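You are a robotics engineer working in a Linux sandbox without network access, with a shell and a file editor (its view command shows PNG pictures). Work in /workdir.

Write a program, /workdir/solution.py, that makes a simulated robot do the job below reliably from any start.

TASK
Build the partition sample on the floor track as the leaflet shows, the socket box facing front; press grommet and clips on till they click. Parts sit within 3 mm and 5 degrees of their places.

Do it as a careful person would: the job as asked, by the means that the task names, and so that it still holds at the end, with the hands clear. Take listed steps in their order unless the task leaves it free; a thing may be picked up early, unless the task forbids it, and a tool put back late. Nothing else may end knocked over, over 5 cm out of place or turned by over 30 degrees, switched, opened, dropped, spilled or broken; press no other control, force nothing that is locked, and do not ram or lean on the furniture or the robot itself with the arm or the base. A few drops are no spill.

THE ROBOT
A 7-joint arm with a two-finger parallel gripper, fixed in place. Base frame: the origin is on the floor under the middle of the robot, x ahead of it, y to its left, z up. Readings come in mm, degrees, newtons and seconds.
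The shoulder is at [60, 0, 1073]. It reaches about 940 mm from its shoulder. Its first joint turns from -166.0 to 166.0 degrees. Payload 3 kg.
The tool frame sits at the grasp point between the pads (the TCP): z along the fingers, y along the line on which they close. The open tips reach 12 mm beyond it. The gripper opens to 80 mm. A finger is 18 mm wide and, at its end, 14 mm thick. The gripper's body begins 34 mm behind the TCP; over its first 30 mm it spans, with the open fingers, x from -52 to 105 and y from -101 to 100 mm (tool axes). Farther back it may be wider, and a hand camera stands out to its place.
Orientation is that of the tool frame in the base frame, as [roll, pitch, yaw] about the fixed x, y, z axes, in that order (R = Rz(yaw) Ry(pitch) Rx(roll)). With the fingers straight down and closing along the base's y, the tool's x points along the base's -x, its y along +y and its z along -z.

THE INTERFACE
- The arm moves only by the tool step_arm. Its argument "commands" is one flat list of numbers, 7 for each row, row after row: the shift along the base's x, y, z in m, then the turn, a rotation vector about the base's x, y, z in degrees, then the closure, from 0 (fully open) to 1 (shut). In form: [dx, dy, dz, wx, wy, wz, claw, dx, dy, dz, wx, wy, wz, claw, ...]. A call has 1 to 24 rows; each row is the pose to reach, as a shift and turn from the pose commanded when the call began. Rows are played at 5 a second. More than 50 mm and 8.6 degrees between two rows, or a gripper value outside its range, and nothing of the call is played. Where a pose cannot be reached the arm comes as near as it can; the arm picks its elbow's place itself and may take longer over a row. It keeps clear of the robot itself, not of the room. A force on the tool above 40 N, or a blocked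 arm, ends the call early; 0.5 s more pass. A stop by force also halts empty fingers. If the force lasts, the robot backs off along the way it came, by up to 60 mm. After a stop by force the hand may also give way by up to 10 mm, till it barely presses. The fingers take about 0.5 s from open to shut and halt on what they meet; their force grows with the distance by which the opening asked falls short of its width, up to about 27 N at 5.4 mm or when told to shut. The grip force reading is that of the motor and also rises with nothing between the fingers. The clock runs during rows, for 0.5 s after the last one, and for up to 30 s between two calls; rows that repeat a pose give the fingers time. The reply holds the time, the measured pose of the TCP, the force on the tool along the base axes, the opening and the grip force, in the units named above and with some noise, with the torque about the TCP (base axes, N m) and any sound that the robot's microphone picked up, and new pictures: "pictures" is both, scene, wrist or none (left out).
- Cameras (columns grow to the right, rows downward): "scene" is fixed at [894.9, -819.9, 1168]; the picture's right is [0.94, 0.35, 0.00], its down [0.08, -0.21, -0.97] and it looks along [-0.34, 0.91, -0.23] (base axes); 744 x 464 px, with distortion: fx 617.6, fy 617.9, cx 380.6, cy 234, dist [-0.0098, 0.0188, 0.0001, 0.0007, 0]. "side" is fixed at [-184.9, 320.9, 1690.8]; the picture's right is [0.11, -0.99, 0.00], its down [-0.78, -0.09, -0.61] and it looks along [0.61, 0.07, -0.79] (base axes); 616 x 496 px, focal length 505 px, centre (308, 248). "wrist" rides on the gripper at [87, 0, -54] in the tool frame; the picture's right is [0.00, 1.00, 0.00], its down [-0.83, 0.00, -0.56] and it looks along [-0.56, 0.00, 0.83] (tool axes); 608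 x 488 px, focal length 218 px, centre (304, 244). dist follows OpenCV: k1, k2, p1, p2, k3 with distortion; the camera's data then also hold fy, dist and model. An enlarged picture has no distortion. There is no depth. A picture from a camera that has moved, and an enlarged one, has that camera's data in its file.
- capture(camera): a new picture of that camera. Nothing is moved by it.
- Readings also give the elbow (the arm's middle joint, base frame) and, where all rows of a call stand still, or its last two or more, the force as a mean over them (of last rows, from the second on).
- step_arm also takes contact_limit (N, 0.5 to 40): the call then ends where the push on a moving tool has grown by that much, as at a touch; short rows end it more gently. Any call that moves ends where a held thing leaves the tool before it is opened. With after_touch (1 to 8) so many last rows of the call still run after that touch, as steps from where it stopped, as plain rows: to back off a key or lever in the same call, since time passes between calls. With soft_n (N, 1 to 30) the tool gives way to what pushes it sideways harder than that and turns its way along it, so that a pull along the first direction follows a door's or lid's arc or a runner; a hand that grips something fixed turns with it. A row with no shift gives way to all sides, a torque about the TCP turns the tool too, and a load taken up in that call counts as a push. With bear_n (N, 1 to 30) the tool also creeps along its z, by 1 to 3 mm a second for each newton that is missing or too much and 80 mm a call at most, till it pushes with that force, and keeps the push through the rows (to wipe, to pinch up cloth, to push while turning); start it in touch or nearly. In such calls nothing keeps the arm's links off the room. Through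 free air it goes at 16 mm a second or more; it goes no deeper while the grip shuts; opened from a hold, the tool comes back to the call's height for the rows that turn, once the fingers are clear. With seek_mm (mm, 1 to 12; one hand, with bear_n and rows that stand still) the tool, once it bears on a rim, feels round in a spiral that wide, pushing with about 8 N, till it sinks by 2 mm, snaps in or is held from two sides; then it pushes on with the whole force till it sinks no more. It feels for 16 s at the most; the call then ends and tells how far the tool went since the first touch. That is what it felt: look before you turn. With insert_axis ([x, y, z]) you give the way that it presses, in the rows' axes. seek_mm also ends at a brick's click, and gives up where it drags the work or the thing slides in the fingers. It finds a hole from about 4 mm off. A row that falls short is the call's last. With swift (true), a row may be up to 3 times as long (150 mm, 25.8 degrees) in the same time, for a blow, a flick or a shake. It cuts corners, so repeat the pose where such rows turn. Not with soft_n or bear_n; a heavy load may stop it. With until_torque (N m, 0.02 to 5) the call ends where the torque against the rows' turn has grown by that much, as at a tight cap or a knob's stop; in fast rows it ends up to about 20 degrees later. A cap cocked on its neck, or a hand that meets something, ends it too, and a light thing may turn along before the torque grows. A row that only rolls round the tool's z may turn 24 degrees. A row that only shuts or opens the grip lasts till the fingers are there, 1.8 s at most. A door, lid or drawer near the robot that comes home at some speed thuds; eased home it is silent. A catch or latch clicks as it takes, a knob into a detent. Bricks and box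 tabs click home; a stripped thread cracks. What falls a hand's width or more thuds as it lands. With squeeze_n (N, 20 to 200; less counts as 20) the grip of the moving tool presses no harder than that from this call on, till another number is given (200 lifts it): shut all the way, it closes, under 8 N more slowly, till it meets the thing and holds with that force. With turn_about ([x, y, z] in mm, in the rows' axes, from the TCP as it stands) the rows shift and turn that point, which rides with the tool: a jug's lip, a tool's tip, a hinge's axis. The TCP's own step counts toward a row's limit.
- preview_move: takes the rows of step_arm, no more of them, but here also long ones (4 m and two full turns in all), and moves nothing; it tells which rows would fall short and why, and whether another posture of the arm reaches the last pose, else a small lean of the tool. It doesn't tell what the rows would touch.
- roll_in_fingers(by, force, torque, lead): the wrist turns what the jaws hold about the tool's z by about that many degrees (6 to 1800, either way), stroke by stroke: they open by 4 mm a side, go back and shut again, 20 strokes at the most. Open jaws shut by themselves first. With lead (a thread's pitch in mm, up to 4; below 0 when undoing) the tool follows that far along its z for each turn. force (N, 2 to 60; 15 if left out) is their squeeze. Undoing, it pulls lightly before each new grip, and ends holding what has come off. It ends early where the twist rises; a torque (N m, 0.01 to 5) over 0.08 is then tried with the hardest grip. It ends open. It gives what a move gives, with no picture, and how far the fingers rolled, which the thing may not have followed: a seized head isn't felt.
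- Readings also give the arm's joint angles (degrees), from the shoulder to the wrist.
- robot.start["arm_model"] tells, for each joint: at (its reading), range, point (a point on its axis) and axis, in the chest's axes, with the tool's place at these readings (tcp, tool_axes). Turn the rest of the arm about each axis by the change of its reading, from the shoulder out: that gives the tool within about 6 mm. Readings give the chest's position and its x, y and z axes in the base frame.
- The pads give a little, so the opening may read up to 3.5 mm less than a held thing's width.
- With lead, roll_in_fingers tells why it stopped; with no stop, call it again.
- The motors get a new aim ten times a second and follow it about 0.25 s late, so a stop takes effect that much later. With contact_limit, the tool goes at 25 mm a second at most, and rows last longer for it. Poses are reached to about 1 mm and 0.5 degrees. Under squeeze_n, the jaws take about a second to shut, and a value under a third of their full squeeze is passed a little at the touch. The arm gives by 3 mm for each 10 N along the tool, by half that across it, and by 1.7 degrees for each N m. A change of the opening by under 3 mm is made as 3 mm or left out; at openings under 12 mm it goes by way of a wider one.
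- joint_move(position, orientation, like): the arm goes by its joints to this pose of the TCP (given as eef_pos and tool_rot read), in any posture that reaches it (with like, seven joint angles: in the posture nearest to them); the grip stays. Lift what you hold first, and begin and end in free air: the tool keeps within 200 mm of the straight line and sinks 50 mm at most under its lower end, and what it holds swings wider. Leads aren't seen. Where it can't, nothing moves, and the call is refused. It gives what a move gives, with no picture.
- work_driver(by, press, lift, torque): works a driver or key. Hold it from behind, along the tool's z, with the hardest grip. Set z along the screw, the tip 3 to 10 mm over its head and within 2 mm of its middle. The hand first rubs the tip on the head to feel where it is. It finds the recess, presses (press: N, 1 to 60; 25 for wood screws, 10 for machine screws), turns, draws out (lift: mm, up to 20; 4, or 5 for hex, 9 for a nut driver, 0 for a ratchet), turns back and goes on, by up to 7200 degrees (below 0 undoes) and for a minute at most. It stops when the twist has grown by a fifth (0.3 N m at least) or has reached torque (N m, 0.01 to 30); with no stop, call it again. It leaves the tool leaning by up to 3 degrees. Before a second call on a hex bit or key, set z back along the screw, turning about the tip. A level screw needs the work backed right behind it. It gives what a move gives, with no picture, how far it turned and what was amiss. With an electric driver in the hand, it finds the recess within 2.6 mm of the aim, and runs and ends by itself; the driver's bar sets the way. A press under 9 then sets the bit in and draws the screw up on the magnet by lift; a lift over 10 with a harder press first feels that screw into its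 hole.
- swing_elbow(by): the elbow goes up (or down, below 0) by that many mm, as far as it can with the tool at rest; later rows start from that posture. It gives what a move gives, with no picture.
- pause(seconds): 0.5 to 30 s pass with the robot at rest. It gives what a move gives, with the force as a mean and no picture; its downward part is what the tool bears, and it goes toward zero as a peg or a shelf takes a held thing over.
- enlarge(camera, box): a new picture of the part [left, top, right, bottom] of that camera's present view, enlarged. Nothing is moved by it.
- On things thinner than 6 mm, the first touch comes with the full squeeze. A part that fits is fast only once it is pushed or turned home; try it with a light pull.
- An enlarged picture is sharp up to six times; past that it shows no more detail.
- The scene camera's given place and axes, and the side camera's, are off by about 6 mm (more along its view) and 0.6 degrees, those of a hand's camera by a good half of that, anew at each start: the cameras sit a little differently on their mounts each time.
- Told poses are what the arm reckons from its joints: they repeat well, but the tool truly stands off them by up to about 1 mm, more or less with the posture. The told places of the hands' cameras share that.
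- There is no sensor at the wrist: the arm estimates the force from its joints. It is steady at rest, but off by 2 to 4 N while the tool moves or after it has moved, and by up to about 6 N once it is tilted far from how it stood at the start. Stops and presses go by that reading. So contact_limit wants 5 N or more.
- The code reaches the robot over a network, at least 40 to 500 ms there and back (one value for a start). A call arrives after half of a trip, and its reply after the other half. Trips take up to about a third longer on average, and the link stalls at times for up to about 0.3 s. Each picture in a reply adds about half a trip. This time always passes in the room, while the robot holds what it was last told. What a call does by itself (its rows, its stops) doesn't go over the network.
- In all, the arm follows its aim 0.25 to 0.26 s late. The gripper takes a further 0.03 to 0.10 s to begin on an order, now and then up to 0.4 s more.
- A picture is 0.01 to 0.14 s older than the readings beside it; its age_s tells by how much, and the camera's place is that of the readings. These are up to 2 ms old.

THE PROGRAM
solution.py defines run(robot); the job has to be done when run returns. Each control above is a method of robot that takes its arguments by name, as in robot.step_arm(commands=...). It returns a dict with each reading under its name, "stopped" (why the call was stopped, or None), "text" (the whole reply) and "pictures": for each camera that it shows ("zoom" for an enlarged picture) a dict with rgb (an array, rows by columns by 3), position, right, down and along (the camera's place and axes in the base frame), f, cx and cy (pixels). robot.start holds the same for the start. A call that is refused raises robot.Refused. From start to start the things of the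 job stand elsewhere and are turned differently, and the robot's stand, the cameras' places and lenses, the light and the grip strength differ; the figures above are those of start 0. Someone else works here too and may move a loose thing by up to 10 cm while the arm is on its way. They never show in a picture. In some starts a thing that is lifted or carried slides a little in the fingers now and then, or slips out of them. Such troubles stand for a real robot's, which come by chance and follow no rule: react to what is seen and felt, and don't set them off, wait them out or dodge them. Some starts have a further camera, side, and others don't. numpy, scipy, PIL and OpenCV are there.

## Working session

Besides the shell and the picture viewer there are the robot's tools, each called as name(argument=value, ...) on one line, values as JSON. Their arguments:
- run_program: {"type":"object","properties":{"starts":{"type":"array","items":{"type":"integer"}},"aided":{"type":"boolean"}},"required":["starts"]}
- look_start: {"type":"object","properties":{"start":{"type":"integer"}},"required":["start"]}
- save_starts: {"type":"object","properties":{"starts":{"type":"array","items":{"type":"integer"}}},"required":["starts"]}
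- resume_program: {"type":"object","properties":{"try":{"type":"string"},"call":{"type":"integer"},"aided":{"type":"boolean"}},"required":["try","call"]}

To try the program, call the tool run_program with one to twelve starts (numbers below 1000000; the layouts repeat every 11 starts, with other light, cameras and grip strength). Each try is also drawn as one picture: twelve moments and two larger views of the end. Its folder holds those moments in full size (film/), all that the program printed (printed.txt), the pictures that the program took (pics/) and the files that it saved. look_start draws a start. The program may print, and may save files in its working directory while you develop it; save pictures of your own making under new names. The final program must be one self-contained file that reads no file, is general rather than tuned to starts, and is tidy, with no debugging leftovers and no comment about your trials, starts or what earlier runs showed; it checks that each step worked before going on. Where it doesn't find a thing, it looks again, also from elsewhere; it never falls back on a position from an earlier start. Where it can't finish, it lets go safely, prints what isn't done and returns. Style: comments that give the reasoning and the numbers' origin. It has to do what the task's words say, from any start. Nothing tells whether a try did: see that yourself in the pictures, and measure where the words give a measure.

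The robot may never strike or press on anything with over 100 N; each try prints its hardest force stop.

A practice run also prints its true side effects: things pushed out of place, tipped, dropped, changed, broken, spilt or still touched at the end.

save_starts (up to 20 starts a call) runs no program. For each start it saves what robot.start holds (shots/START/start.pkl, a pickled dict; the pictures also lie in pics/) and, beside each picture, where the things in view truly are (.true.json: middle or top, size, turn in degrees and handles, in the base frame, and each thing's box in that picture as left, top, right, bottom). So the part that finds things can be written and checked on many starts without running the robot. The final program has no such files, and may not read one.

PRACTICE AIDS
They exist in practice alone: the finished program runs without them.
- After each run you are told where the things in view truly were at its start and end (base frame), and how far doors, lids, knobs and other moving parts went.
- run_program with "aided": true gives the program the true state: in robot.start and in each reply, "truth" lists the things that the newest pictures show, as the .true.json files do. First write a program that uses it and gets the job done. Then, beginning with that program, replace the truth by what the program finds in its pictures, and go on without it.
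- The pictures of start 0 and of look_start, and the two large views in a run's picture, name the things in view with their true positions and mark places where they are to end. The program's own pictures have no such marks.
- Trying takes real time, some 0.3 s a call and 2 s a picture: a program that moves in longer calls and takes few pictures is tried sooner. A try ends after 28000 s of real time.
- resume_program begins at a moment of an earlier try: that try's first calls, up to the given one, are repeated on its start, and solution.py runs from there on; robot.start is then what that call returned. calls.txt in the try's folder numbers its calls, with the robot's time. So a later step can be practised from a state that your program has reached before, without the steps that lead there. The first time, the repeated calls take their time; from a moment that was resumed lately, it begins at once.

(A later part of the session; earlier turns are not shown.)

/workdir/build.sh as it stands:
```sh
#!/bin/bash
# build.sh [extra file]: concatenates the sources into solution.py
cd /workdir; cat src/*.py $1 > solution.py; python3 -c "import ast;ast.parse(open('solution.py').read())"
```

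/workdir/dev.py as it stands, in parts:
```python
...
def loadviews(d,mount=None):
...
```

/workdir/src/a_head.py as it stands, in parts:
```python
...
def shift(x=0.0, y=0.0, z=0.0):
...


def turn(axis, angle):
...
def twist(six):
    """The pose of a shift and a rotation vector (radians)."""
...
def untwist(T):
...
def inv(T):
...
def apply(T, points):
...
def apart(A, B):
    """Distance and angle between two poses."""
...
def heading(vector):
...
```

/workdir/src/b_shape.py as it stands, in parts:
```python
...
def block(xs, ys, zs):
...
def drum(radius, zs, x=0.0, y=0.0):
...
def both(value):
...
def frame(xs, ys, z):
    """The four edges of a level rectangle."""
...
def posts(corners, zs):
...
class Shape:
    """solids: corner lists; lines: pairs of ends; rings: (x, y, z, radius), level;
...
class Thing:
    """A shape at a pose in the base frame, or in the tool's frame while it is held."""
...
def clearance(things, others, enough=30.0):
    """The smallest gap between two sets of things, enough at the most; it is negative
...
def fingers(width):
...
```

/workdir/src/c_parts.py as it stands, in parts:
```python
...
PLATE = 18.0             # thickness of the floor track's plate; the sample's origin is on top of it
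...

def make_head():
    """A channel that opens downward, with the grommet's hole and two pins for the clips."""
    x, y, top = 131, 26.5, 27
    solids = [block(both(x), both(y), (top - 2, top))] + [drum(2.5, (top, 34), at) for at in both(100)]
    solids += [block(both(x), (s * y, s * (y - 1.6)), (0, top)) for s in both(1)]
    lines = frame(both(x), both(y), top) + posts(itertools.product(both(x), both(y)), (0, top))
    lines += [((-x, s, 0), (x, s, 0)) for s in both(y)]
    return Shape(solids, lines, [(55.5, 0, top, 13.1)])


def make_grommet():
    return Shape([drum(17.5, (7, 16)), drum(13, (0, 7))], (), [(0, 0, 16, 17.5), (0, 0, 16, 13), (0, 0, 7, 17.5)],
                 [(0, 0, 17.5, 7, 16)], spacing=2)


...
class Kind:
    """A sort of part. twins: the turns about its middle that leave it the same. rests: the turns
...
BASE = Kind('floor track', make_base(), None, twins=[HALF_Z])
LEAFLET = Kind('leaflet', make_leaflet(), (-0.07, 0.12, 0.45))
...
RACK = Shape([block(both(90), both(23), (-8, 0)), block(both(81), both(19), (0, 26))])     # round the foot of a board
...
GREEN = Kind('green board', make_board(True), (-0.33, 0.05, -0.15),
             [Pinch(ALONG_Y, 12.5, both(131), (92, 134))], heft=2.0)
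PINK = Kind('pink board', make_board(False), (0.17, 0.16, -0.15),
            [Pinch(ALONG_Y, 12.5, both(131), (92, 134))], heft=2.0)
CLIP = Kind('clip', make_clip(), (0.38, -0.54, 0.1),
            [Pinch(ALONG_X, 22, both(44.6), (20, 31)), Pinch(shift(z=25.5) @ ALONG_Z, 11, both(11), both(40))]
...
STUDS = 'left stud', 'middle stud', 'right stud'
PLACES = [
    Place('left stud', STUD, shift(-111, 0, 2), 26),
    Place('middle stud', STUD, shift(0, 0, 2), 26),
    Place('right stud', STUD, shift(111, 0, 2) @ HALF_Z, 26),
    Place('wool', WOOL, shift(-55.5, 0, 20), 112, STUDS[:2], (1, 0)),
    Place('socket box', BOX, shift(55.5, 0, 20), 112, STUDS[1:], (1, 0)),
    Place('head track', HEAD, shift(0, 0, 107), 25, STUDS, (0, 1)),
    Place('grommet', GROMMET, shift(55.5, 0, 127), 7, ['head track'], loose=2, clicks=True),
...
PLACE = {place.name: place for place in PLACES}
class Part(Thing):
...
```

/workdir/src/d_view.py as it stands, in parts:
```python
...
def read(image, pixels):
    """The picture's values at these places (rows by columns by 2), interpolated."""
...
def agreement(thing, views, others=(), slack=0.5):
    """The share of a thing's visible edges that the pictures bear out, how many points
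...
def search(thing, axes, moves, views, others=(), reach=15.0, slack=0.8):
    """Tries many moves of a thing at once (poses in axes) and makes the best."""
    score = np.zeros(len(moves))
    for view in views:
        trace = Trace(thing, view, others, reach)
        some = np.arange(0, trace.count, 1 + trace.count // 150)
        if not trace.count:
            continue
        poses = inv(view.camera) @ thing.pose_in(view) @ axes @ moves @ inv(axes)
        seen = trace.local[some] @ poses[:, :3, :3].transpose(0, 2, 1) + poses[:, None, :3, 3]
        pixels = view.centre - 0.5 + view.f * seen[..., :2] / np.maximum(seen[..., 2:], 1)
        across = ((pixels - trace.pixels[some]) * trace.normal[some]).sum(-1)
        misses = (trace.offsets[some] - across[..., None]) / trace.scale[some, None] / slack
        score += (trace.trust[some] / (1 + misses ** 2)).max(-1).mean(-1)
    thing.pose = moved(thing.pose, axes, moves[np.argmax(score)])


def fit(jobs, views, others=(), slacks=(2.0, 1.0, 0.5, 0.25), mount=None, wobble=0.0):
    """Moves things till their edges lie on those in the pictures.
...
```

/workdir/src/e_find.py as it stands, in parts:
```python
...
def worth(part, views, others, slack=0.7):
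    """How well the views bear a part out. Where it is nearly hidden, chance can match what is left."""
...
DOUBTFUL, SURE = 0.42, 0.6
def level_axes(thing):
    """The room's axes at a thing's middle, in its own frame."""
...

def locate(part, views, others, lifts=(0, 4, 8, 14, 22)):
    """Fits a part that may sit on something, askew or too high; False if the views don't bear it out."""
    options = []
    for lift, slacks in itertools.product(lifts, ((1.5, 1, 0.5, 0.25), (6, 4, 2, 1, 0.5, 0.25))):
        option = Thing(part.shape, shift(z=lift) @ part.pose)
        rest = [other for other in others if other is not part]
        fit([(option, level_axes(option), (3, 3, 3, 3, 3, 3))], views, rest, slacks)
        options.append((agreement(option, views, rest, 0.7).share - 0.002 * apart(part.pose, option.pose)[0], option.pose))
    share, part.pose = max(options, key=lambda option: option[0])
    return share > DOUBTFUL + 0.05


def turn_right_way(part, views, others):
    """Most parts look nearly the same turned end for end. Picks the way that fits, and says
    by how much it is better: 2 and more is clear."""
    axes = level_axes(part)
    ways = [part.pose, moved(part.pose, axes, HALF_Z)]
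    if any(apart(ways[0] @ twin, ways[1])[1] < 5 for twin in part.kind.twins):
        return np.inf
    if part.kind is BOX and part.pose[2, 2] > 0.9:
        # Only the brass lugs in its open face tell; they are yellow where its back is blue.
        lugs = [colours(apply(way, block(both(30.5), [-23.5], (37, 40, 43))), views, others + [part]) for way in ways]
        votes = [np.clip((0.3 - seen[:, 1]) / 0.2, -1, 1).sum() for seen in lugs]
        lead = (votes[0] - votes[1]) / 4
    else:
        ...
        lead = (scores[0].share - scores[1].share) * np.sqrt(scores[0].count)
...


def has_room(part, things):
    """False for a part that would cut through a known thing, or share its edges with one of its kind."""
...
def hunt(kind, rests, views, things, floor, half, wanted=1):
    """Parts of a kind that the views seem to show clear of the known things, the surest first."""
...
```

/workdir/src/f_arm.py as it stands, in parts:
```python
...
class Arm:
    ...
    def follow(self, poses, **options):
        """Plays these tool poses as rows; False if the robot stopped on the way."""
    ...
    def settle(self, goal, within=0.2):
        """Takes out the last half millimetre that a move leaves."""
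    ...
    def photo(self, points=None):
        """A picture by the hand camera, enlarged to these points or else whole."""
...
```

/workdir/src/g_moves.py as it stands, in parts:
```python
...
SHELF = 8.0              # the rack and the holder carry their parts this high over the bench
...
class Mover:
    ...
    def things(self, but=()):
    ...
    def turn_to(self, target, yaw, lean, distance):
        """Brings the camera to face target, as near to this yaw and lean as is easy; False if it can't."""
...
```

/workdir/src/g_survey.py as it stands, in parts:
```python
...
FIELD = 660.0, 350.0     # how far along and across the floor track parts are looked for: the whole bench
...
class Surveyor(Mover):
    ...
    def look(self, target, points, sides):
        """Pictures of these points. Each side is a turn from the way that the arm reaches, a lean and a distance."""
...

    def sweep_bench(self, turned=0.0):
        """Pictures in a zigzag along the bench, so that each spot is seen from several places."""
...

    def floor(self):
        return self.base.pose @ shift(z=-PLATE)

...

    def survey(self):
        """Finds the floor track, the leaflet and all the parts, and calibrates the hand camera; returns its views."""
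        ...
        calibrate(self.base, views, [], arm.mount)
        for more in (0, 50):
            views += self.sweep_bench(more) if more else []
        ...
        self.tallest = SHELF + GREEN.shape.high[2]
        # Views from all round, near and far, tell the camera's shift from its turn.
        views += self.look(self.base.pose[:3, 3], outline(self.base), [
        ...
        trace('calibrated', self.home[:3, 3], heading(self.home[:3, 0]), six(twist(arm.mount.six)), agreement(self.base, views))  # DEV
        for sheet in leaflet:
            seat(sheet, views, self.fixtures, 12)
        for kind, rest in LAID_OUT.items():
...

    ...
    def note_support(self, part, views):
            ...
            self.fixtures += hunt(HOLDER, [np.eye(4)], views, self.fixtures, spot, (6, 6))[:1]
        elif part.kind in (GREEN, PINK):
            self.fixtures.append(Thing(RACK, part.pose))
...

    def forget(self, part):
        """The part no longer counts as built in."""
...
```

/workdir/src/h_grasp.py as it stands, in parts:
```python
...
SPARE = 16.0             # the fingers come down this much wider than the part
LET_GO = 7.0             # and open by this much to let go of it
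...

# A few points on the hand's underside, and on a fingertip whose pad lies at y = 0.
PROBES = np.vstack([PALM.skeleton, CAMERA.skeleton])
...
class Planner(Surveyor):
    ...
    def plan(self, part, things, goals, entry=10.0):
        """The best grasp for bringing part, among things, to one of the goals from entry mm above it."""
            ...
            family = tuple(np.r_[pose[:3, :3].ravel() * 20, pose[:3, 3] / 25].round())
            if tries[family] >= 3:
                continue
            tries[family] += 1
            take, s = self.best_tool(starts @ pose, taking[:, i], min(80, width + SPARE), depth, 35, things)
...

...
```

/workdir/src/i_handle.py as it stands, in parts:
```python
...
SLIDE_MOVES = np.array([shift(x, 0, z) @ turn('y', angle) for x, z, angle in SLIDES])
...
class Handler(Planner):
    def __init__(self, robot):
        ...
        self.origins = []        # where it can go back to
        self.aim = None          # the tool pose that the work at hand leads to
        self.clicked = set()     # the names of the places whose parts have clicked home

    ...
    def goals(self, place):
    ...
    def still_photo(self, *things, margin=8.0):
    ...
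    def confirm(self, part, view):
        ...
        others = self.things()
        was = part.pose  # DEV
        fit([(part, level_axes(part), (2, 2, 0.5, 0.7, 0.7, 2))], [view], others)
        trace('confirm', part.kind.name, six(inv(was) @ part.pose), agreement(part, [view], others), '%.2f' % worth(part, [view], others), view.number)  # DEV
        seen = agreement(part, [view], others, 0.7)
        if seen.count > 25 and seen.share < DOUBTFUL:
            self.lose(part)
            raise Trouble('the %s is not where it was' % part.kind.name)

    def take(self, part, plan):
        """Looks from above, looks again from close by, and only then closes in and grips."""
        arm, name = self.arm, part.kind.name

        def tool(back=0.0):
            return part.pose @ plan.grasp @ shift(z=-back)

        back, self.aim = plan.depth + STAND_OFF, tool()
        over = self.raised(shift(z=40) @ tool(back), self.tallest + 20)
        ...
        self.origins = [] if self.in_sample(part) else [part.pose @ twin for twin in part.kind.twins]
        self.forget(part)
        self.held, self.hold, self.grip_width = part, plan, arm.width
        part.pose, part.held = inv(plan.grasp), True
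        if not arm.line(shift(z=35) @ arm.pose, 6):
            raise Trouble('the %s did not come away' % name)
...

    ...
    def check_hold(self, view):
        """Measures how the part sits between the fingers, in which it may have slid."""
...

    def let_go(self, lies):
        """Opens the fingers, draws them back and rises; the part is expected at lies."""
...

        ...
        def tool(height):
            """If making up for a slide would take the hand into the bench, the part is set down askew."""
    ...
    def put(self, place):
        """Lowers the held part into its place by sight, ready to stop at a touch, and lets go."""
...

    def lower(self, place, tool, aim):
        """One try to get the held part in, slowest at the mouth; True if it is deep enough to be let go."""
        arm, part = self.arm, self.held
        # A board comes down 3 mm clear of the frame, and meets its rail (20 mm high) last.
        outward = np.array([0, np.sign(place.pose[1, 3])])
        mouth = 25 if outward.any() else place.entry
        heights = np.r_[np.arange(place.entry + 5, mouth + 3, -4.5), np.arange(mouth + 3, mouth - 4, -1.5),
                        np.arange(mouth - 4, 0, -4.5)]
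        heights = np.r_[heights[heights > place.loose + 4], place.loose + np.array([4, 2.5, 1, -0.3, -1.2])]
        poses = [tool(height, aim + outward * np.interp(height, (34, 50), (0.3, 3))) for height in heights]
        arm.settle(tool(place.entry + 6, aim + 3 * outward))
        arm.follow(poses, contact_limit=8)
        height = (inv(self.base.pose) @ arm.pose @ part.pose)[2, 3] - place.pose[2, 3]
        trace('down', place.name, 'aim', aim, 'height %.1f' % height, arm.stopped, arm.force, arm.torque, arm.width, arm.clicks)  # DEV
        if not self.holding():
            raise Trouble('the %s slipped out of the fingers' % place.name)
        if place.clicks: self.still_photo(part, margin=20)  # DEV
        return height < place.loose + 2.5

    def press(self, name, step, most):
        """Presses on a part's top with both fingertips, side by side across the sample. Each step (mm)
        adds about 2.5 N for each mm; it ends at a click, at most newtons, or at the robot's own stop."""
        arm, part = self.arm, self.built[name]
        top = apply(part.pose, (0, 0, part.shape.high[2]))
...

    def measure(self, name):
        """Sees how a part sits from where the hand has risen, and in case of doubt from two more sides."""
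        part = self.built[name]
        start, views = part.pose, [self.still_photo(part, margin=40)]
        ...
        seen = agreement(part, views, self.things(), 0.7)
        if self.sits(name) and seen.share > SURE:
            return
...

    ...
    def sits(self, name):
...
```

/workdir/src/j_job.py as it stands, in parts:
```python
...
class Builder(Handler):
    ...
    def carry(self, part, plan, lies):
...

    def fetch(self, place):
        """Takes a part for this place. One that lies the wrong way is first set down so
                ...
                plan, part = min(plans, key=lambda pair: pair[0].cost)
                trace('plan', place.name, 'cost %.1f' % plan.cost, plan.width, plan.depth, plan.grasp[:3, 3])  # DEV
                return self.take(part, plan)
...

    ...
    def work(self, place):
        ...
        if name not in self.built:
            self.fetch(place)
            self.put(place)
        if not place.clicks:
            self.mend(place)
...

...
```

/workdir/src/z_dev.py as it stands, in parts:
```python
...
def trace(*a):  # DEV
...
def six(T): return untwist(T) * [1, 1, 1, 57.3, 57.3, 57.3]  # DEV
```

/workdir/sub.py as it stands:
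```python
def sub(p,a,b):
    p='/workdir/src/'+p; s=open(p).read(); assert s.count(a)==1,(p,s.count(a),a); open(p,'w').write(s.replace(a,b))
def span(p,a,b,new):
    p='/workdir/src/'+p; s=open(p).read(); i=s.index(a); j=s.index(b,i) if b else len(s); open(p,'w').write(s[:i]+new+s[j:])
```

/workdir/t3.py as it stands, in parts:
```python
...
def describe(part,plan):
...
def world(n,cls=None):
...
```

View /workdir/v/a.png

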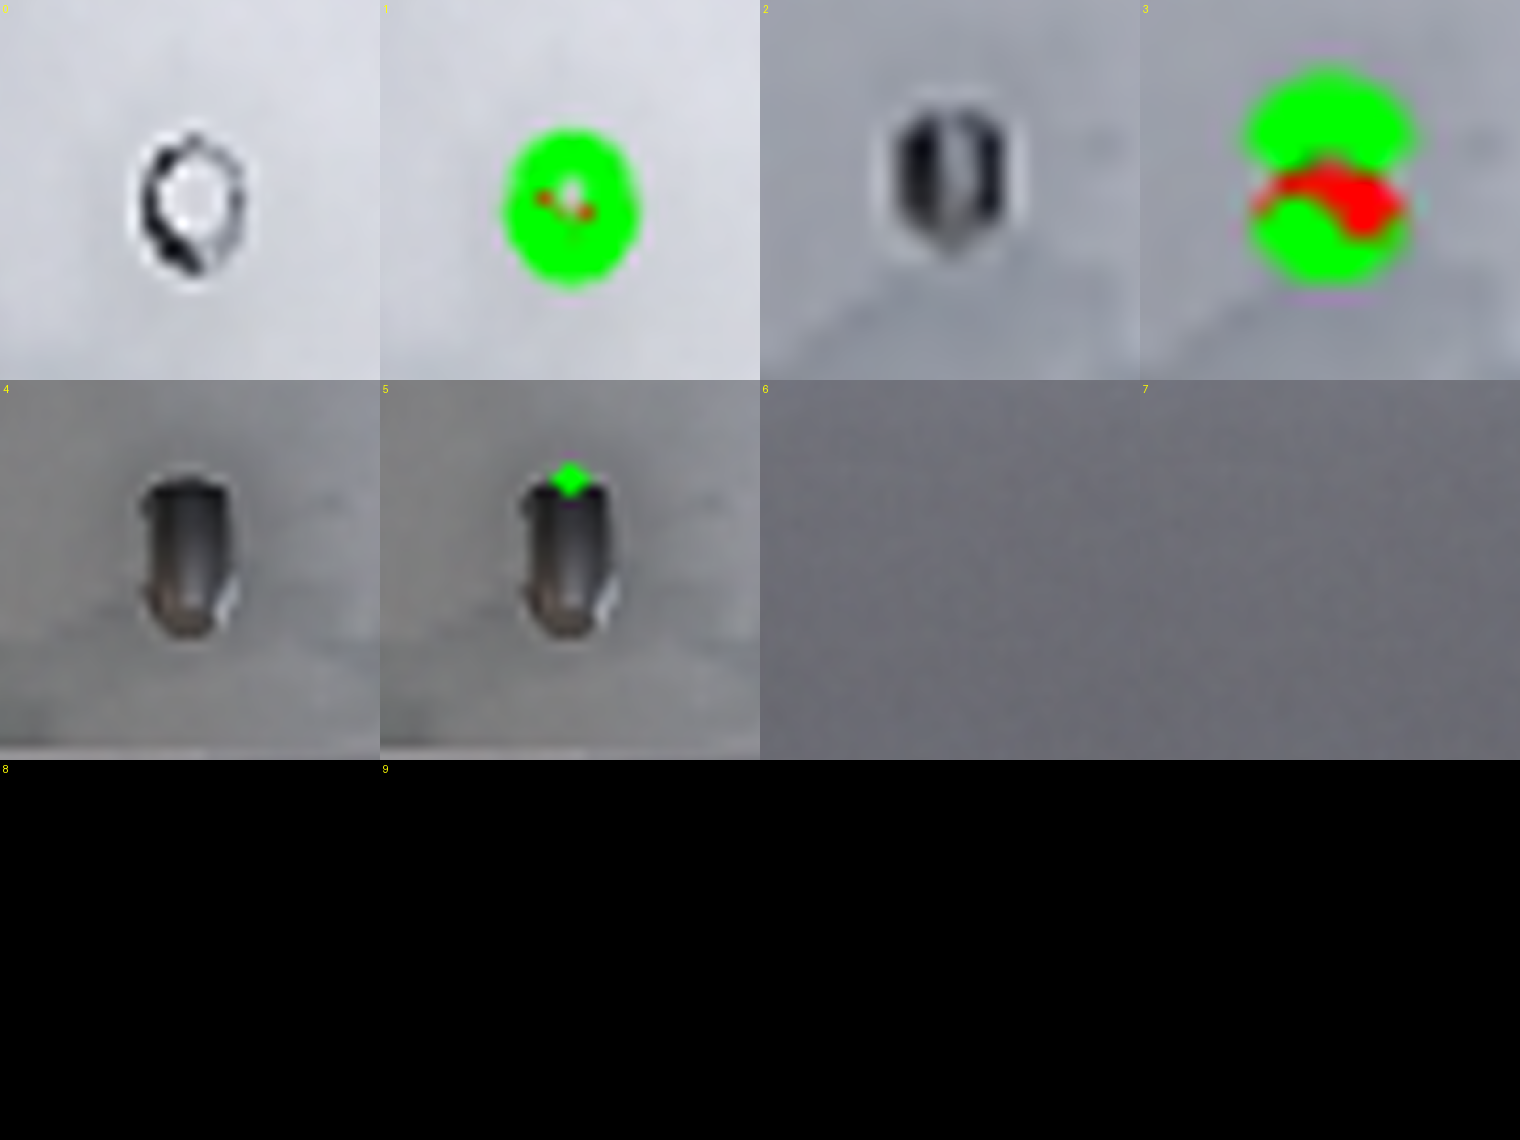

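```bash
cd /workdir && python3 - <<'E'
from sub import *
# head: caps and pins
span('c_parts.py','def make_head():','def make_grommet','''def make_head():
    """A channel that opens downward, with capped ends, the grommet's hole and two pins for the clips."""
    x, y, top = 131, 26.5, 27
    solids = [block(both(x), both(y), (top - 2, top))] + [drum(2.5, (top, 34), at) for at in both(100)]
    for s in both(1):
        solids += [block(both(x), (s * y, s * (y - 1.6)), (0, top)), block((s * x, s * (x - 1.6)), both(y), (12, top))]
    lines = frame(both(x), both(y), top) + posts(itertools.product(both(x), both(y)), (0, top))
    lines += [((-x, s, 0), (x, s, 0)) for s in both(y)]
    return Shape(solids, lines, [(55.5, 0, top, 13.1)] + [(at, 0, top, 2.5) for at in both(100)])


''')
sub('c_parts.py',"shift(0, 0, 107), 25, STUDS, (0, 1)),","shift(0, 0, 107), 25, STUDS[::2]),")
sub('c_parts.py',"""CLIP = Kind('clip',""","""BOARDS = GREEN, PINK
CLIP = Kind('clip',""")
for f in ('g_survey.py','i_handle.py','j_job.py'):
    p='/workdir/src/'+f; s=open(p).read(); open(p,'w').write(s.replace(' in (GREEN, PINK)',' in BOARDS'))
# search: prefer short moves
sub('d_view.py','''    """Tries many moves of a thing at once (poses in axes) and makes the best."""
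    score = np.zeros(len(moves))''','''    """Tries many moves of a thing at once (poses in axes) and makes the best, or among equals the shortest."""
    score = -0.002 * np.linalg.norm(moves[:, :3, 3], axis=1)''')
span('e_find.py','def locate(','def turn_right_way','''def locate(part, views, others):
    """Fits a part that may sit on something, askew or too high; False if the views don't bear it out."""
    others = [other for other in others if other is not part]
    tips = np.degrees(np.linspace(-14, 14, 15) / max(part.shape.radius, 40))     # its ends by 14 mm either way
    moves = np.array([shift(z=lift) @ turn('xy', (a, b)) for lift, a, b in block(range(0, 25, 2), tips, tips)])
    options = [Thing(part.shape, shift(z=lift) @ part.pose) for lift in (0, 0, 0, 5, 10, 20)]
    search(options[0], np.eye(4), moves, views, others, 30, 1.5)
    for k, option in enumerate(options):
        fit([(option, level_axes(option), (3, 3, 3, 3, 3, 3))], views, others, (6, 4)[:2 * (k > 1)] + (2, 1, 0.5, 0.25))
    shares = [agreement(option, views, others, 0.7).share - 0.002 * apart(part.pose, option.pose)[0] for option in options]
    part.pose = options[np.argmax(shares)].pose
    return max(shares) > DOUBTFUL + 0.05


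''')
# leaflet
span('g_survey.py','    def sweep_bench(','    def floor(','''    def far_side(self):
        """Across the floor track, away from the robot."""
        floor = self.floor()
        return floor[:3, 1] * np.sign(floor[:3, 1] @ (floor[:3, 3] - self.chain.shoulder))

    def sweep_bench(self, turned=0.0):
        """Pictures in a zigzag along the bench, so that each spot is seen from several places."""
        views, floor, back = [], self.floor(), self.far_side()
        for k, along in enumerate(np.linspace(-430, 430, 6)):
            target = apply(floor, (along, 0, PLATE)) + 60 * (-1) ** k * back
            if self.turn_to(target, heading(back) + turned * (-1) ** k, (20, 0)[k % 2], 440):
                views.append(self.arm.photo(apply(floor, block((along - 200, along + 200), both(240), (0, 120)))))
        return views

''')
sub('g_survey.py','''    def survey(self):''','''    def find_leaflet(self, views):
        """It is the tallest thing on the bench, so the hand stays high till it is found. Its plain outline
        is easily matched by chance; the real one scores 0.8. The search begins behind the floor track."""
        for along, across in ((0, 300), (-400, 300), (400, 300), (-550, 0), (550, 0)):
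            target = apply(self.floor(), (along, 0, 140)) + across * self.far_side()
            views += self.look(target, None, [(30, -20, 480), (-30, -20, 480)])
            for sheet in hunt(LEAFLET, [np.eye(4)], views, self.fixtures, self.floor(), (FIELD[0], FIELD[1] + 100), 3):
                if worth(sheet, views, self.fixtures) > 0.68:
                    self.fixtures.append(sheet)
                    self.tallest = SHELF + GREEN.shape.high[2]
                    return

    def survey(self):''')
span('g_survey.py','        for more in (0, 50):','        # Views from all round','        self.find_leaflet(views)\n')
sub('g_survey.py','''        for sheet in leaflet:
''','''        for sheet in self.things([self.base]):
''')
# grasps that foul the part itself
sub('h_grasp.py','''            if tries[family] >= 3:
                continue
''','''            if tries[family] >= 3 or fouls(kind, pose, width):
                continue
''')
sub('h_grasp.py','''# A few points on the hand's underside''','''def fouls(kind, grasp, width):
    """True if the open fingers would meet the part itself, say the bridge beside a clip's leg."""
    return any(clearance([Thing(fingers(round(width + wider)), grasp)], [Thing(kind.shape, np.eye(4))], 2) < 1.5
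               for wider in (LET_GO, SPARE))


# A few points on the hand's underside''')
# held pose from the measured tool
sub('i_handle.py','''        part.pose, part.held = inv(plan.grasp), True
''','''        # The pads centre the part between them; in their plane it stays where it was.
        miss = untwist(inv(tool()) @ arm.pose) * (1, 0, 1, 0, 1, 0)
        part.pose, part.held = inv(plan.grasp @ twist(miss)), True
''')
span('i_handle.py','        was = part.pose  # DEV\n        near, far','    def let_go','''        was = part.pose  # DEV
        others, pads = self.things(), inv(part.pose) @ shift(z=12 - min(self.hold.depth, 18) / 2)
        near, far = Thing(part.shape, part.pose, True), Thing(part.shape, part.pose, True)
        fit([(part, pads, (1.5, 0.5, 1.5, 0.7, 2, 1))], [view], others, (1.0, 0.5, 0.25))
        search(far, pads, SLIDE_MOVES, [view], others)
        seen = agreement(part, [view], others)
        best = seen.share + 0.8 / np.sqrt(seen.count + 1)        # a slide has to do better than chance could
        trace('hold', part.kind.name, six(part.pose @ inv(was)), '%.2f %d' % seen[:2], view.number, self.arm.width)  # DEV
        for slid in (near, far):
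            fit([(slid, pads, (3, 1, 3, 2, 3, 2))], [view], others)
            share = agreement(slid, [view], others).share
            if share > best:
                best, part.pose = share, slid.pose
                trace('  SLID', six(part.pose @ inv(was)), '%.2f' % share)  # DEV

''')
span('i_handle.py','    def lower(','    def press(','''    def lower(self, place, tool, aim):
        """One try to get the held part in, slowest at the mouth; True if it is deep enough to be let go."""
        arm, part = self.arm, self.held
        # A board comes down 3 mm clear of the frame, and meets its rail and end stops (22 mm high) last.
        outward = np.array([0, np.sign(place.pose[1, 3])])
        mouth = 24 if part.kind in BOARDS else place.entry
        above = np.r_[np.arange(place.entry + 8, mouth + 5, -4.5), mouth + 4]
        below = np.r_[np.arange(mouth + 2.5, mouth - 4, -1.5), np.arange(mouth - 4, 0, -4.5)]
        below = np.r_[below[below > place.loose + 4], place.loose + np.array([4, 2.5, 1, -0.3, -1.2])]
        above, below = ([tool(height, aim + outward * np.interp(height, (34, 50), (0.3, 3))) for height in heights]
                        for heights in (above, below))
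        if arm.follow(above, contact_limit=8):
            arm.settle(above[-1])
            arm.follow(below, contact_limit=8)
        trace('down', place.name, 'aim', aim, 'height %.1f' % ((inv(self.base.pose) @ arm.pose @ part.pose)[2, 3] - place.pose[2, 3]), arm.stopped, arm.force, arm.torque, arm.width, arm.clicks)  # DEV
        # A long part that catches at one end swings in the fingers before the arm feels anything.
        self.check_hold(self.still_photo(part))
        corners = part.shape.corners
        heights = (apply(inv(self.base.pose) @ arm.pose @ part.pose, corners) - apply(place.pose, corners))[:, 2]
        trace('heights', heights.min(), heights.mean(), heights.max())  # DEV
        return heights.mean() < place.loose + 3 and heights.max() < place.loose + 4.5

''')
sub('i_handle.py','''        """Sees how a part sits from where the hand has risen, and in case of doubt from two more sides."""''',
'''        """Sees how a part sits from where the hand has risen, and in case of doubt from two more sides.
        A board is seen edge-on from there, which always leaves doubt."""''')
sub('i_handle.py',"if self.sits(name) and seen.share > SURE:","if self.sits(name) and seen.share > SURE and part.kind not in BOARDS:")
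sub('j_job.py','''            self.fetch(place)
            self.put(place)
        if not place''','''            self.clicked.discard(name)
            self.fetch(place)
            self.put(place)
        if not place''')
E
./build.sh; cat > t21.py <<'E'
from dev import *
# the stuck green board of 35, from oblique views
V=loadviews('013_start35')
B=shift(551.2,-340.0,758.6)@turn('z',-135)
built={p.name:Part(p.kind,B@p.pose) for p in PLACES[:10]}
others=[Part(BASE,B)]+list(built.values())
for ids in ([72,88],[72,112],[78,88,112],[274,275]):
  for name in ('green board','pink board'):
    p=built[name]; p.pose=B@PLACE[name].pose; t=time.time()
    ok=locate(p,[V[i-1] for i in ids],others)
    print(ids,name,ok,six(inv(B@PLACE[name].pose)@p.pose),agreement(p,[V[i-1] for i in ids],others),'%.1fs'%(time.time()-t))
E
python3 t21.py; python3 t3.py 2 3 4 8 10
```

```text
[72, 88] green board True [-9.1  -0.51 10.48 -0.14  4.46  0.04] Agreement(share=0.8731823725833396, count=375, offered=425) 0.7s
[72, 88] pink board True [-0.17 -0.21  0.7   0.03 -0.05 -0.15] Agreement(share=0.6180079411676975, count=182, offered=420) 0.5s
[72, 112] green board True [-8.23 -3.   10.27 -1.22  3.98  0.15] Agreement(share=0.8711630695303677, count=234, offered=406) 0.5s
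[72, 112] pink board True [-0.26 -0.07 -0.6  -0.19 -0.03 -0.14] Agreement(share=0.7205868374926195, count=210, offered=376) 0.5s
[78, 88, 112] green board True [-8.96 -0.31 10.44 -0.07  4.34 -0.1 ] Agreement(share=0.8648028984605955, count=460, offered=839) 0.8s
[78, 88, 112] pink board True [ 0.12 -0.15  0.3  -0.19 -0.1  -0.14] Agreement(share=0.901088126982692, count=377, offered=513) 0.7s
[274, 275] green board True [-4.62 -0.52 10.33 -0.22  4.26 -0.07] Agreement(share=0.84992372609982, count=416, offered=463) 0.6s
[274, 275] pink board True [-0.41  0.84  0.39  0.53 -0.12  0.15] Agreement(share=0.8698479299830926, count=246, offered=412) 0.4s
=== start 2 12 base r 597
right stud   cost 8.9 w 35 d 16 at [  0.  -23.3 125.8] tilt 25/25 camz 0.42 r 881 0.6s
   detour left clip cost 15.9 w 4 d 10 at [-17.4  42.5  10.6] tilt 30/48 camz -0.50 r 518 [-250. -105.  -18.] 5.5s
   detour right clip cost 14.9 w 4 d 10 at [-17.4 -42.5  10.6] tilt 30/48 camz -0.50 r 640 [-250. -105.  -18.] 2.9s
   total 28s
=== start 3 12 base r 595
socket box   cost 7.1 w 28 d 10 at [ 1.4  0.8 87.9] tilt 10/10 camz -0.17 r 814 1.8s
   detour left clip cost 16.1 w 4 d 10 at [-18.   42.5  11. ] tilt 35/43 camz -0.57 r 654 [-375. -172.  -18.] 3.2s
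   detour right clip cost 15.3 w 4 d 10 at [-17.4  42.5  10.6] tilt 30/48 camz -0.50 r 534 [-305. -158.  -18.] 3.2s
   total 21s
=== start 4 12 base r 694
pink board   cost 22.2 w 12 d 12 at [ 92.9  -0.  136.5] tilt 20/20 camz -0.34 r 826 0.9s
   detour left clip cost 15.4 w 4 d 10 at [-17.4  42.5  10.6] tilt 30/48 camz -0.50 r 586 [  63. -166.  -18.] 3.8s
   detour right clip cost 1.7 w 11 d 16 at [-7.   6.1 25.5] tilt 0/0 camz -0.00 r 465 [ 208. -169.   -7.] 6.9s
   detour right clip cost 15.1 w 4 d 10 at [-17.4  42.5  10.6] tilt 30/48 camz -0.50 r 562 [ 219. -180.  -18.] 10.0s
right clip   cost 3.7 w 22 d 12 at [ 0.  23.8 31. ] tilt 0/0 camz 0.00 r 523 12.2s
   total 30s
=== start 8 12 base r 618
grommet      cost 6.5 w 35 d 10 at [ 1.8 -1.1 19.7] tilt 10/10 camz 0.17 r 749 1.5s
pink board   cost 5.9 w 12 d 10 at [  6.8  -0.  138.3] tilt 15/15 camz -0.26 r 834 0.4s
   detour left clip cost 14.9 w 4 d 10 at [-17.4 -42.5  10.6] tilt 30/48 camz -0.50 r 589 [-144. -172.  -18.] 3.5s
   detour right clip cost 15.5 w 4 d 10 at [-17.4 -42.5  10.6] tilt 30/48 camz -0.50 r 582 [-144. -172.  -18.] 3.6s
   total 21s
=== start 10 12 base r 618
grommet      cost 6.9 w 35 d 10 at [-0.  -2.1 19.7] tilt 10/10 camz -0.17 r 738 2.5s
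pink board   cost 5.9 w 12 d 10 at [  6.8  -0.  138.3] tilt 15/15 camz -0.26 r 834 0.4s
   detour left clip cost 1.7 w 11 d 16 at [-7.  -6.1 25.5] tilt 0/0 camz -0.00 r 444 [341. 134.  -7.] 12.7s
   detour left clip cost 15.7 w 4 d 10 at [-17.4  42.5  10.6] tilt 30/48 camz -0.50 r 694 [-113. -139.  -18.] 16.2s
left clip    cost 2.4 w 22 d 12 at [ 0.  0. 31.] tilt 0/0 camz 0.00 r 543 19.1s
   detour right clip cost 15.3 w 4 d 10 at [-17.4  42.5  10.6] tilt 30/48 camz -0.50 r 607 [-113. -139.  -18.] 3.3s
   total 35s
```

```bash
cd /workdir && python3 - <<'E'
from sub import *
sub('i_handle.py','''        self.aim = None          # the tool pose''','''        self.slots = []          # the poses from which boards have been taken out of the rack
        self.aim = None          # the tool pose''')
sub('i_handle.py','''        self.forget(part)
        self.held, self.hold''','''        self.slots += self.origins if part.kind in BOARDS else []
        self.forget(part)
        self.held, self.hold''')
sub('j_job.py','''    def fetch(self, place):''','''    def bring_nearer(self, board, cost):
        """A board that can only be reached at one end would swing in the fingers. It is
        moved to the rack's other slot if that is clearly easier; False if it isn't."""
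        slots = [slot for slot in self.slots if has_room(Part(board.kind, slot), self.loose())]
        plan = self.plan(board, self.things([board]), slots, RACK.high[2]) if slots else None
        if plan and plan.cost < cost - 4:
            self.carry(board, plan, plan.goal)
            return True
        return False

    def fetch(self, place):''')
sub('j_job.py','''                trace('plan', place.name,''','''                if most and part.kind in BOARDS and self.bring_nearer(part, plan.cost):
                    continue
                trace('plan', place.name,''')
E
./build.sh; cat > t18.py <<'E'
from t3 import *
for n in (4,8):
    m,B=world(n,Builder)
    loose=list(m.parts)
    for place in PLACES[:9]:
        p=[p for p in loose if p.kind is place.kind][0]; loose.remove(p)
        if p.kind is GREEN: slot=p.pose
        p.pose=B@place.pose; m.built[place.name]=p
    p=[p for p in m.parts if p.kind is PINK][0]; place=PLACES[9]
    print(describe(p,m.plan(p,m.things([p]),m.goals(place),place.entry)))
    print(has_room(Part(PINK,slot),m.loose()),has_room(Part(PINK,p.pose),m.loose()))
    print(describe(p,m.plan(p,m.things([p]),[slot],26)))
    p.pose=slot
    print(describe(p,m.plan(p,m.things([p]),m.goals(place),place.entry)))
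E
python3 t18.py
```

```text
cost 22.2 w 12 d 12 at [ 92.9  -0.  136.5] tilt 20/20 camz -0.34 r 826
True False
cost 15.5 w 12 d 22 at [ 71.4   0.  128.5] tilt 25/25 camz 0.42 r 834
cost 4.0 w 12 d 10 at [  2.1  -0.  137.2] tilt 5/5 camz -0.09 r 810
cost 5.9 w 12 d 10 at [  6.8  -0.  138.3] tilt 15/15 camz -0.26 r 834
True False
cost 4.0 w 12 d 16 at [  5.1  -0.  132. ] tilt 15/15 camz -0.26 r 835
cost 3.0 w 12 d 10 at [  0.   -0.  136.5] tilt 0/0 camz 0.00 r 789
```

run_program(starts=[47,48,28,29,30,31])

```text
start 47: the program ran to its end; ended at 1227 s after 644 calls; force stops 0; side effects: none; picture: runs/014_start47/film.png
truly, at the start (base frame, mm): steel stud middle [-12.0, 651.0, 805.0], turned -159.0 degrees; steel stud middle [134.0, 697.0, 805.0], turned 126.0 degrees; steel stud middle [293.0, 820.0, 805.0], turned 70.0 degrees; wool slab middle [679.0, 452.0, 793.0], turned -129.0 degrees; blue socket box middle [764.0, 410.0, 782.0], turned 126.0 degrees; head track middle [269.0, 340.0, 757.0], turned -41.0 degrees; white conduit middle [597.0, 244.0, 793.0], turned -135.0 degrees; green plasterboard middle [186.0, 716.0, 815.0], turned -45.0 degrees; pink plasterboard middle [231.0, 762.0, 815.0], turned -45.0 degrees; black grommet middle [381.0, 355.0, 748.0], turned 91.0 degrees; orange clip middle [566.0, 356.0, 751.0], turned -25.0 degrees; orange clip middle [468.0, 289.0, 751.0], turned -101.0 degrees
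truly, at the end (base frame, mm): steel stud middle [332.0, 559.0, 825.0], turned -45.0 degrees; steel stud middle [489.0, 402.0, 825.0], turned 135.0 degrees; steel stud middle [410.0, 481.0, 825.0], turned -45.0 degrees; wool slab middle [371.0, 519.0, 831.0], turned -45.0 degrees; blue socket box middle [449.0, 441.0, 820.0], turned -46.0 degrees; head track middle [411.0, 480.0, 882.0], turned -45.0 degrees; white conduit middle [450.0, 441.0, 895.0], turned -137.0 degrees; green plasterboard middle [385.0, 458.0, 825.0], turned -45.0 degrees; pink plasterboard middle [434.0, 505.0, 825.0], turned -45.0 degrees; black grommet middle [450.0, 441.0, 893.0], turned 118.0 degrees; orange clip middle [340.0, 551.0, 888.0], turned 135.0 degrees; orange clip middle [481.0, 410.0, 888.0], turned 135.0 degrees; leaflet middle [665.0, 716.0, 873.0], turned -44.0 degrees
may be off its place: pink board

start 48: the program ran to its end; ended at 1257 s after 703 calls; force stops 0; side effects: none; picture: runs/014_start48/film.png
truly, at the start (base frame, mm): steel stud middle [600.0, 575.0, 805.0], turned 28.0 degrees; steel stud middle [118.0, 673.0, 805.0], turned -134.0 degrees; steel stud middle [240.0, 649.0, 805.0], turned -128.0 degrees; wool slab middle [556.0, 701.0, 793.0], turned 70.0 degrees; blue socket box middle [767.0, 286.0, 782.0], turned -94.0 degrees; head track middle [344.0, 491.0, 757.0], turned -59.0 degrees; white conduit middle [668.0, 315.0, 793.0], turned -135.0 degrees; green plasterboard middle [257.0, 787.0, 815.0], turned -45.0 degrees; pink plasterboard middle [302.0, 832.0, 815.0], turned -45.0 degrees; black grommet middle [553.0, 244.0, 748.0], turned 158.0 degrees; orange clip middle [504.0, 322.0, 751.0], turned -90.0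 degrees; orange clip middle [472.0, 231.0, 751.0], turned -133.0 degrees
truly, at the end (base frame, mm): steel stud middle [559.0, 473.0, 825.0], turned 135.0 degrees; steel stud middle [402.0, 630.0, 825.0], turned -45.0 degrees; steel stud middle [481.0, 552.0, 825.0], turned -45.0 degrees; wool slab middle [441.0, 589.0, 831.0], turned -45.0 degrees; blue socket box middle [521.0, 512.0, 820.0], turned -45.0 degrees; head track middle [481.0, 552.0, 882.0], turned -45.0 degrees; white conduit middle [520.0, 512.0, 895.0], turned -57.0 degrees; green plasterboard middle [457.0, 528.0, 825.0], turned -45.0 degrees; pink plasterboard middle [585.0, 608.0, 765.0], turned -44.0 degrees; black grommet middle [520.0, 513.0, 893.0], turned -124.0 degrees; orange clip middle [504.0, 322.0, 751.0], turned -90.0 degrees; orange clip middle [472.0, 231.0, 751.0], turned -133.0 degrees
pink board: the arm was stopped on its way
pink board: the pink board was not found
pink board: the pink board was not found
pink board: the pink board was not found
pink board: the pink board was not found
pink board: the pink board was not found
pink board: the pink board was not found
pink board: the pink board was not found
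pink board: the pink board was not found
pink board: the pink board was not found
not done: pink board
not done: left clip
not done: right clip

start 28: the program ran to its end; ended at 984 s after 653 calls; force stops 0; side effects: none; picture: runs/014_start28/film.png
truly, at the start (base frame, mm): steel stud middle [456.0, 574.0, 805.0], turned -169.0 degrees; steel stud middle [320.0, 753.0, 805.0], turned 19.0 degrees; steel stud middle [123.0, 633.0, 805.0], turned -23.0 degrees; wool slab middle [607.0, 370.0, 793.0], turned -121.0 degrees; blue socket box middle [698.0, 316.0, 782.0], turned 8.0 degrees; head track middle [288.0, 393.0, 757.0], turned -69.0 degrees; white conduit middle [597.0, 244.0, 793.0], turned -135.0 degrees; green plasterboard middle [186.0, 716.0, 815.0], turned -45.0 degrees; pink plasterboard middle [231.0, 762.0, 815.0], turned -45.0 degrees; black grommet middle [479.0, 180.0, 748.0], turned -46.0 degrees; orange clip middle [411.0, 231.0, 751.0], turned 12.0 degrees; orange clip middle [759.0, 200.0, 751.0], turned 178.0 degrees
truly, at the end (base frame, mm): steel stud middle [332.0, 560.0, 825.0], turned -45.0 degrees; steel stud middle [489.0, 403.0, 825.0], turned 135.0 degrees; steel stud middle [410.0, 482.0, 825.0], turned -45.0 degrees; wool slab middle [371.0, 520.0, 831.0], turned -45.0 degrees; blue socket box middle [449.0, 443.0, 820.0], turned -45.0 degrees; head track middle [410.0, 482.0, 882.0], turned -45.0 degrees; white conduit middle [449.0, 443.0, 895.0], turned -62.0 degrees; green plasterboard middle [386.0, 458.0, 825.0], turned -45.0 degrees; pink plasterboard middle [433.0, 505.0, 825.0], turned -45.0 degrees; black grommet middle [449.0, 442.0, 893.0], turned 159.0 degrees; orange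 clip middle [480.0, 411.0, 888.0], turned 132.0 degrees; orange clip middle [339.0, 552.0, 888.0], turned 135.0 degrees; leaflet middle [670.0, 638.0, 873.0], turned -42.0 degrees

start 29: the program ran to its end; ended at 681 s after 384 calls; force stops 0; side effects: none; picture: runs/014_start29/film.png
truly, at the start (base frame, mm): steel stud middle [748.0, 341.0, 805.0], turned -125.0 degrees; steel stud middle [436.0, 324.0, 805.0], turned 61.0 degrees; steel stud middle [283.0, 420.0, 805.0], turned -2.0 degrees; wool slab middle [628.0, 141.0, 793.0], turned -176.0 degrees; blue socket box middle [580.0, -168.0, 782.0], turned -60.0 degrees; head track middle [320.0, 88.0, 757.0], turned -108.0 degrees; white conduit middle [445.0, -200.0, 793.0], turned -180.0 degrees; green plasterboard middle [488.0, 425.0, 815.0], turned -90.0 degrees; pink plasterboard middle [552.0, 425.0, 815.0], turned -90.0 degrees; black grommet middle [489.0, -299.0, 748.0], turned 37.0 degrees; orange clip middle [287.0, -246.0, 751.0], turned 29.0 degrees; orange clip middle [635.0, -67.0, 751.0], turned -95.0 degrees
truly, at the end (base frame, mm): steel stud middle [480.0, -11.0, 825.0], turned 90.0 degrees; steel stud middle [480.0, 100.0, 825.0], turned -90.0 degrees; steel stud middle [480.0, 211.0, 825.0], turned -89.0 degrees; wool slab middle [480.0, 154.0, 831.0], turned -90.0 degrees; blue socket box middle [481.0, 44.0, 820.0], turned -89.0 degrees; head track middle [480.0, 100.0, 882.0], turned -90.0 degrees; white conduit middle [445.0, -200.0, 793.0], turned -180.0 degrees; green plasterboard middle [488.0, 425.0, 815.0], turned -90.0 degrees; pink plasterboard middle [552.0, 425.0, 815.0], turned -90.0 degrees; black grommet middle [593.0, -270.0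, 748.0], turned -24.0 degrees; orange clip middle [287.0, -246.0, 751.0], turned 29.0 degrees; orange clip middle [635.0, -67.0, 751.0], turned -95.0 degrees; leaflet middle [829.0, 68.0, 873.0], turned -89.0 degrees
middle stud: the hand met something on its way to the stud
right stud: the fingers met something at the stud
right stud: the fingers met something at the stud
right stud: the fingers met something at the stud
right stud: the fingers met something at the stud
grommet: the grommet is not where it was
grommet: the arm was stopped on its way
grommet: there was no way to take the grommet
grommet: there was no way to take the grommet
grommet: there was no way to take the grommet
grommet: there was no way to take the grommet
grommet: there was no way to take the grommet
grommet: there was no way to take the grommet
grommet: there was no way to take the grommet
grommet: there was no way to take the grommet
not done: grommet
not done: conduit
not done: green board
not done: pink board
not done: left clip
not done: right clip

start 30: the program ran to its end; ended at 1252 s after 729 calls; force stops 0; side effects: none; picture: runs/014_start30/film.png
truly, at the start (base frame, mm): steel stud middle [61.0, 555.0, 805.0], turned 177.0 degrees; steel stud middle [104.0, 661.0, 805.0], turned -25.0 degrees; steel stud middle [296.0, 797.0, 805.0], turned -134.0 degrees; wool slab middle [676.0, 240.0, 793.0], turned 118.0 degrees; blue socket box middle [668.0, 411.0, 782.0], turned 139.0 degrees; head track middle [211.0, 455.0, 757.0], turned 161.0 degrees; white conduit middle [527.0, 315.0, 793.0], turned -135.0 degrees; green plasterboard middle [115.0, 787.0, 815.0], turned -45.0 degrees; pink plasterboard middle [160.0, 832.0, 815.0], turned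 -45.0 degrees; black grommet middle [430.0, 653.0, 748.0], turned -130.0 degrees; orange clip middle [525.0, 425.0, 751.0], turned -26.0 degrees; orange clip middle [575.0, 231.0, 751.0], turned 53.0 degrees
truly, at the end (base frame, mm): steel stud middle [340.0, 552.0, 825.0], turned -45.0 degrees; steel stud middle [261.0, 631.0, 825.0], turned -45.0 degrees; steel stud middle [418.0, 473.0, 825.0], turned 135.0 degrees; wool slab middle [301.0, 591.0, 831.0], turned -45.0 degrees; blue socket box middle [378.0, 512.0, 820.0], turned -46.0 degrees; head track middle [340.0, 552.0, 882.0], turned -45.0 degrees; white conduit middle [378.0, 513.0, 895.0], turned -104.0 degrees; green plasterboard middle [316.0, 528.0, 825.0], turned -45.0 degrees; pink plasterboard middle [362.0, 576.0, 825.0], turned -45.0 degrees; black grommet middle [379.0, 513.0, 893.0], turned -124.0 degrees; orange clip middle [269.0, 623.0, 888.0], turned 135.0 degrees; orange clip middle [410.0, 481.0, 888.0], turned -45.0 degrees; leaflet middle [608.0, 734.0, 873.0], turned -38.0 degrees
right clip: there is no way to a pose
right clip: there is no way to a pose

start 31: the program ran to its end; ended at 867 s after 486 calls; force stops 0; side effects: none; picture: runs/014_start31/film.png
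truly, at the start (base frame, mm): steel stud middle [234.0, 827.0, 805.0], turned 120.0 degrees; steel stud middle [308.0, 647.0, 805.0], turned -48.0 degrees; steel stud middle [196.0, 466.0, 805.0], turned -137.0 degrees; wool slab middle [731.0, 226.0, 793.0], turned 21.0 degrees; blue socket box middle [627.0, 318.0, 782.0], turned 41.0 degrees; head track middle [309.0, 286.0, 757.0], turned 126.0 degrees; white conduit middle [527.0, 244.0, 793.0], turned -135.0 degrees; green plasterboard middle [115.0, 716.0, 815.0], turned -45.0 degrees; pink plasterboard middle [161.0, 762.0, 815.0], turned -45.0 degrees; black grommet middle [413.0, 576.0, 748.0], turned -142.0 degrees; orange clip middle [478.0, 288.0, 751.0], turned 110.0 degrees; orange clip middle [504.0, 154.0, 751.0], turned 103.0 degrees
truly, at the end (base frame, mm): steel stud middle [419.0, 402.0, 825.0], turned 135.0 degrees; steel stud middle [261.0, 560.0, 825.0], turned -45.0 degrees; steel stud middle [340.0, 481.0, 825.0], turned -45.0 degrees; wool slab middle [302.0, 520.0, 831.0], turned 135.0 degrees; blue socket box middle [379.0, 441.0, 820.0], turned -45.0 degrees; head track middle [340.0, 481.0, 882.0], turned -45.0 degrees; white conduit middle [380.0, 442.0, 895.0], turned -23.0 degrees; green plasterboard middle [316.0, 457.0, 825.0], turned -45.0 degrees; pink plasterboard middle [363.0, 505.0, 825.0], turned -45.0 degrees; black grommet middle [379.0, 442.0, 893.0], turned 33.0 degrees; orange clip middle [507.0, 348.0, 751.0], turned 110.0 degrees; orange clip middle [504.0, 154.0, 751.0], turned 103.0 degrees
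left clip: the clip is not where it was
left clip: the clip is out of reach
left clip: the clip is out of reach
left clip: the clip is out of reach
left clip: the clip is out of reach
left clip: the clip is out of reach
left clip: the clip is out of reach
left clip: the clip is out of reach
left clip: the clip is out of reach
left clip: the clip is out of reach
not done: left clip
not done: right clip
```

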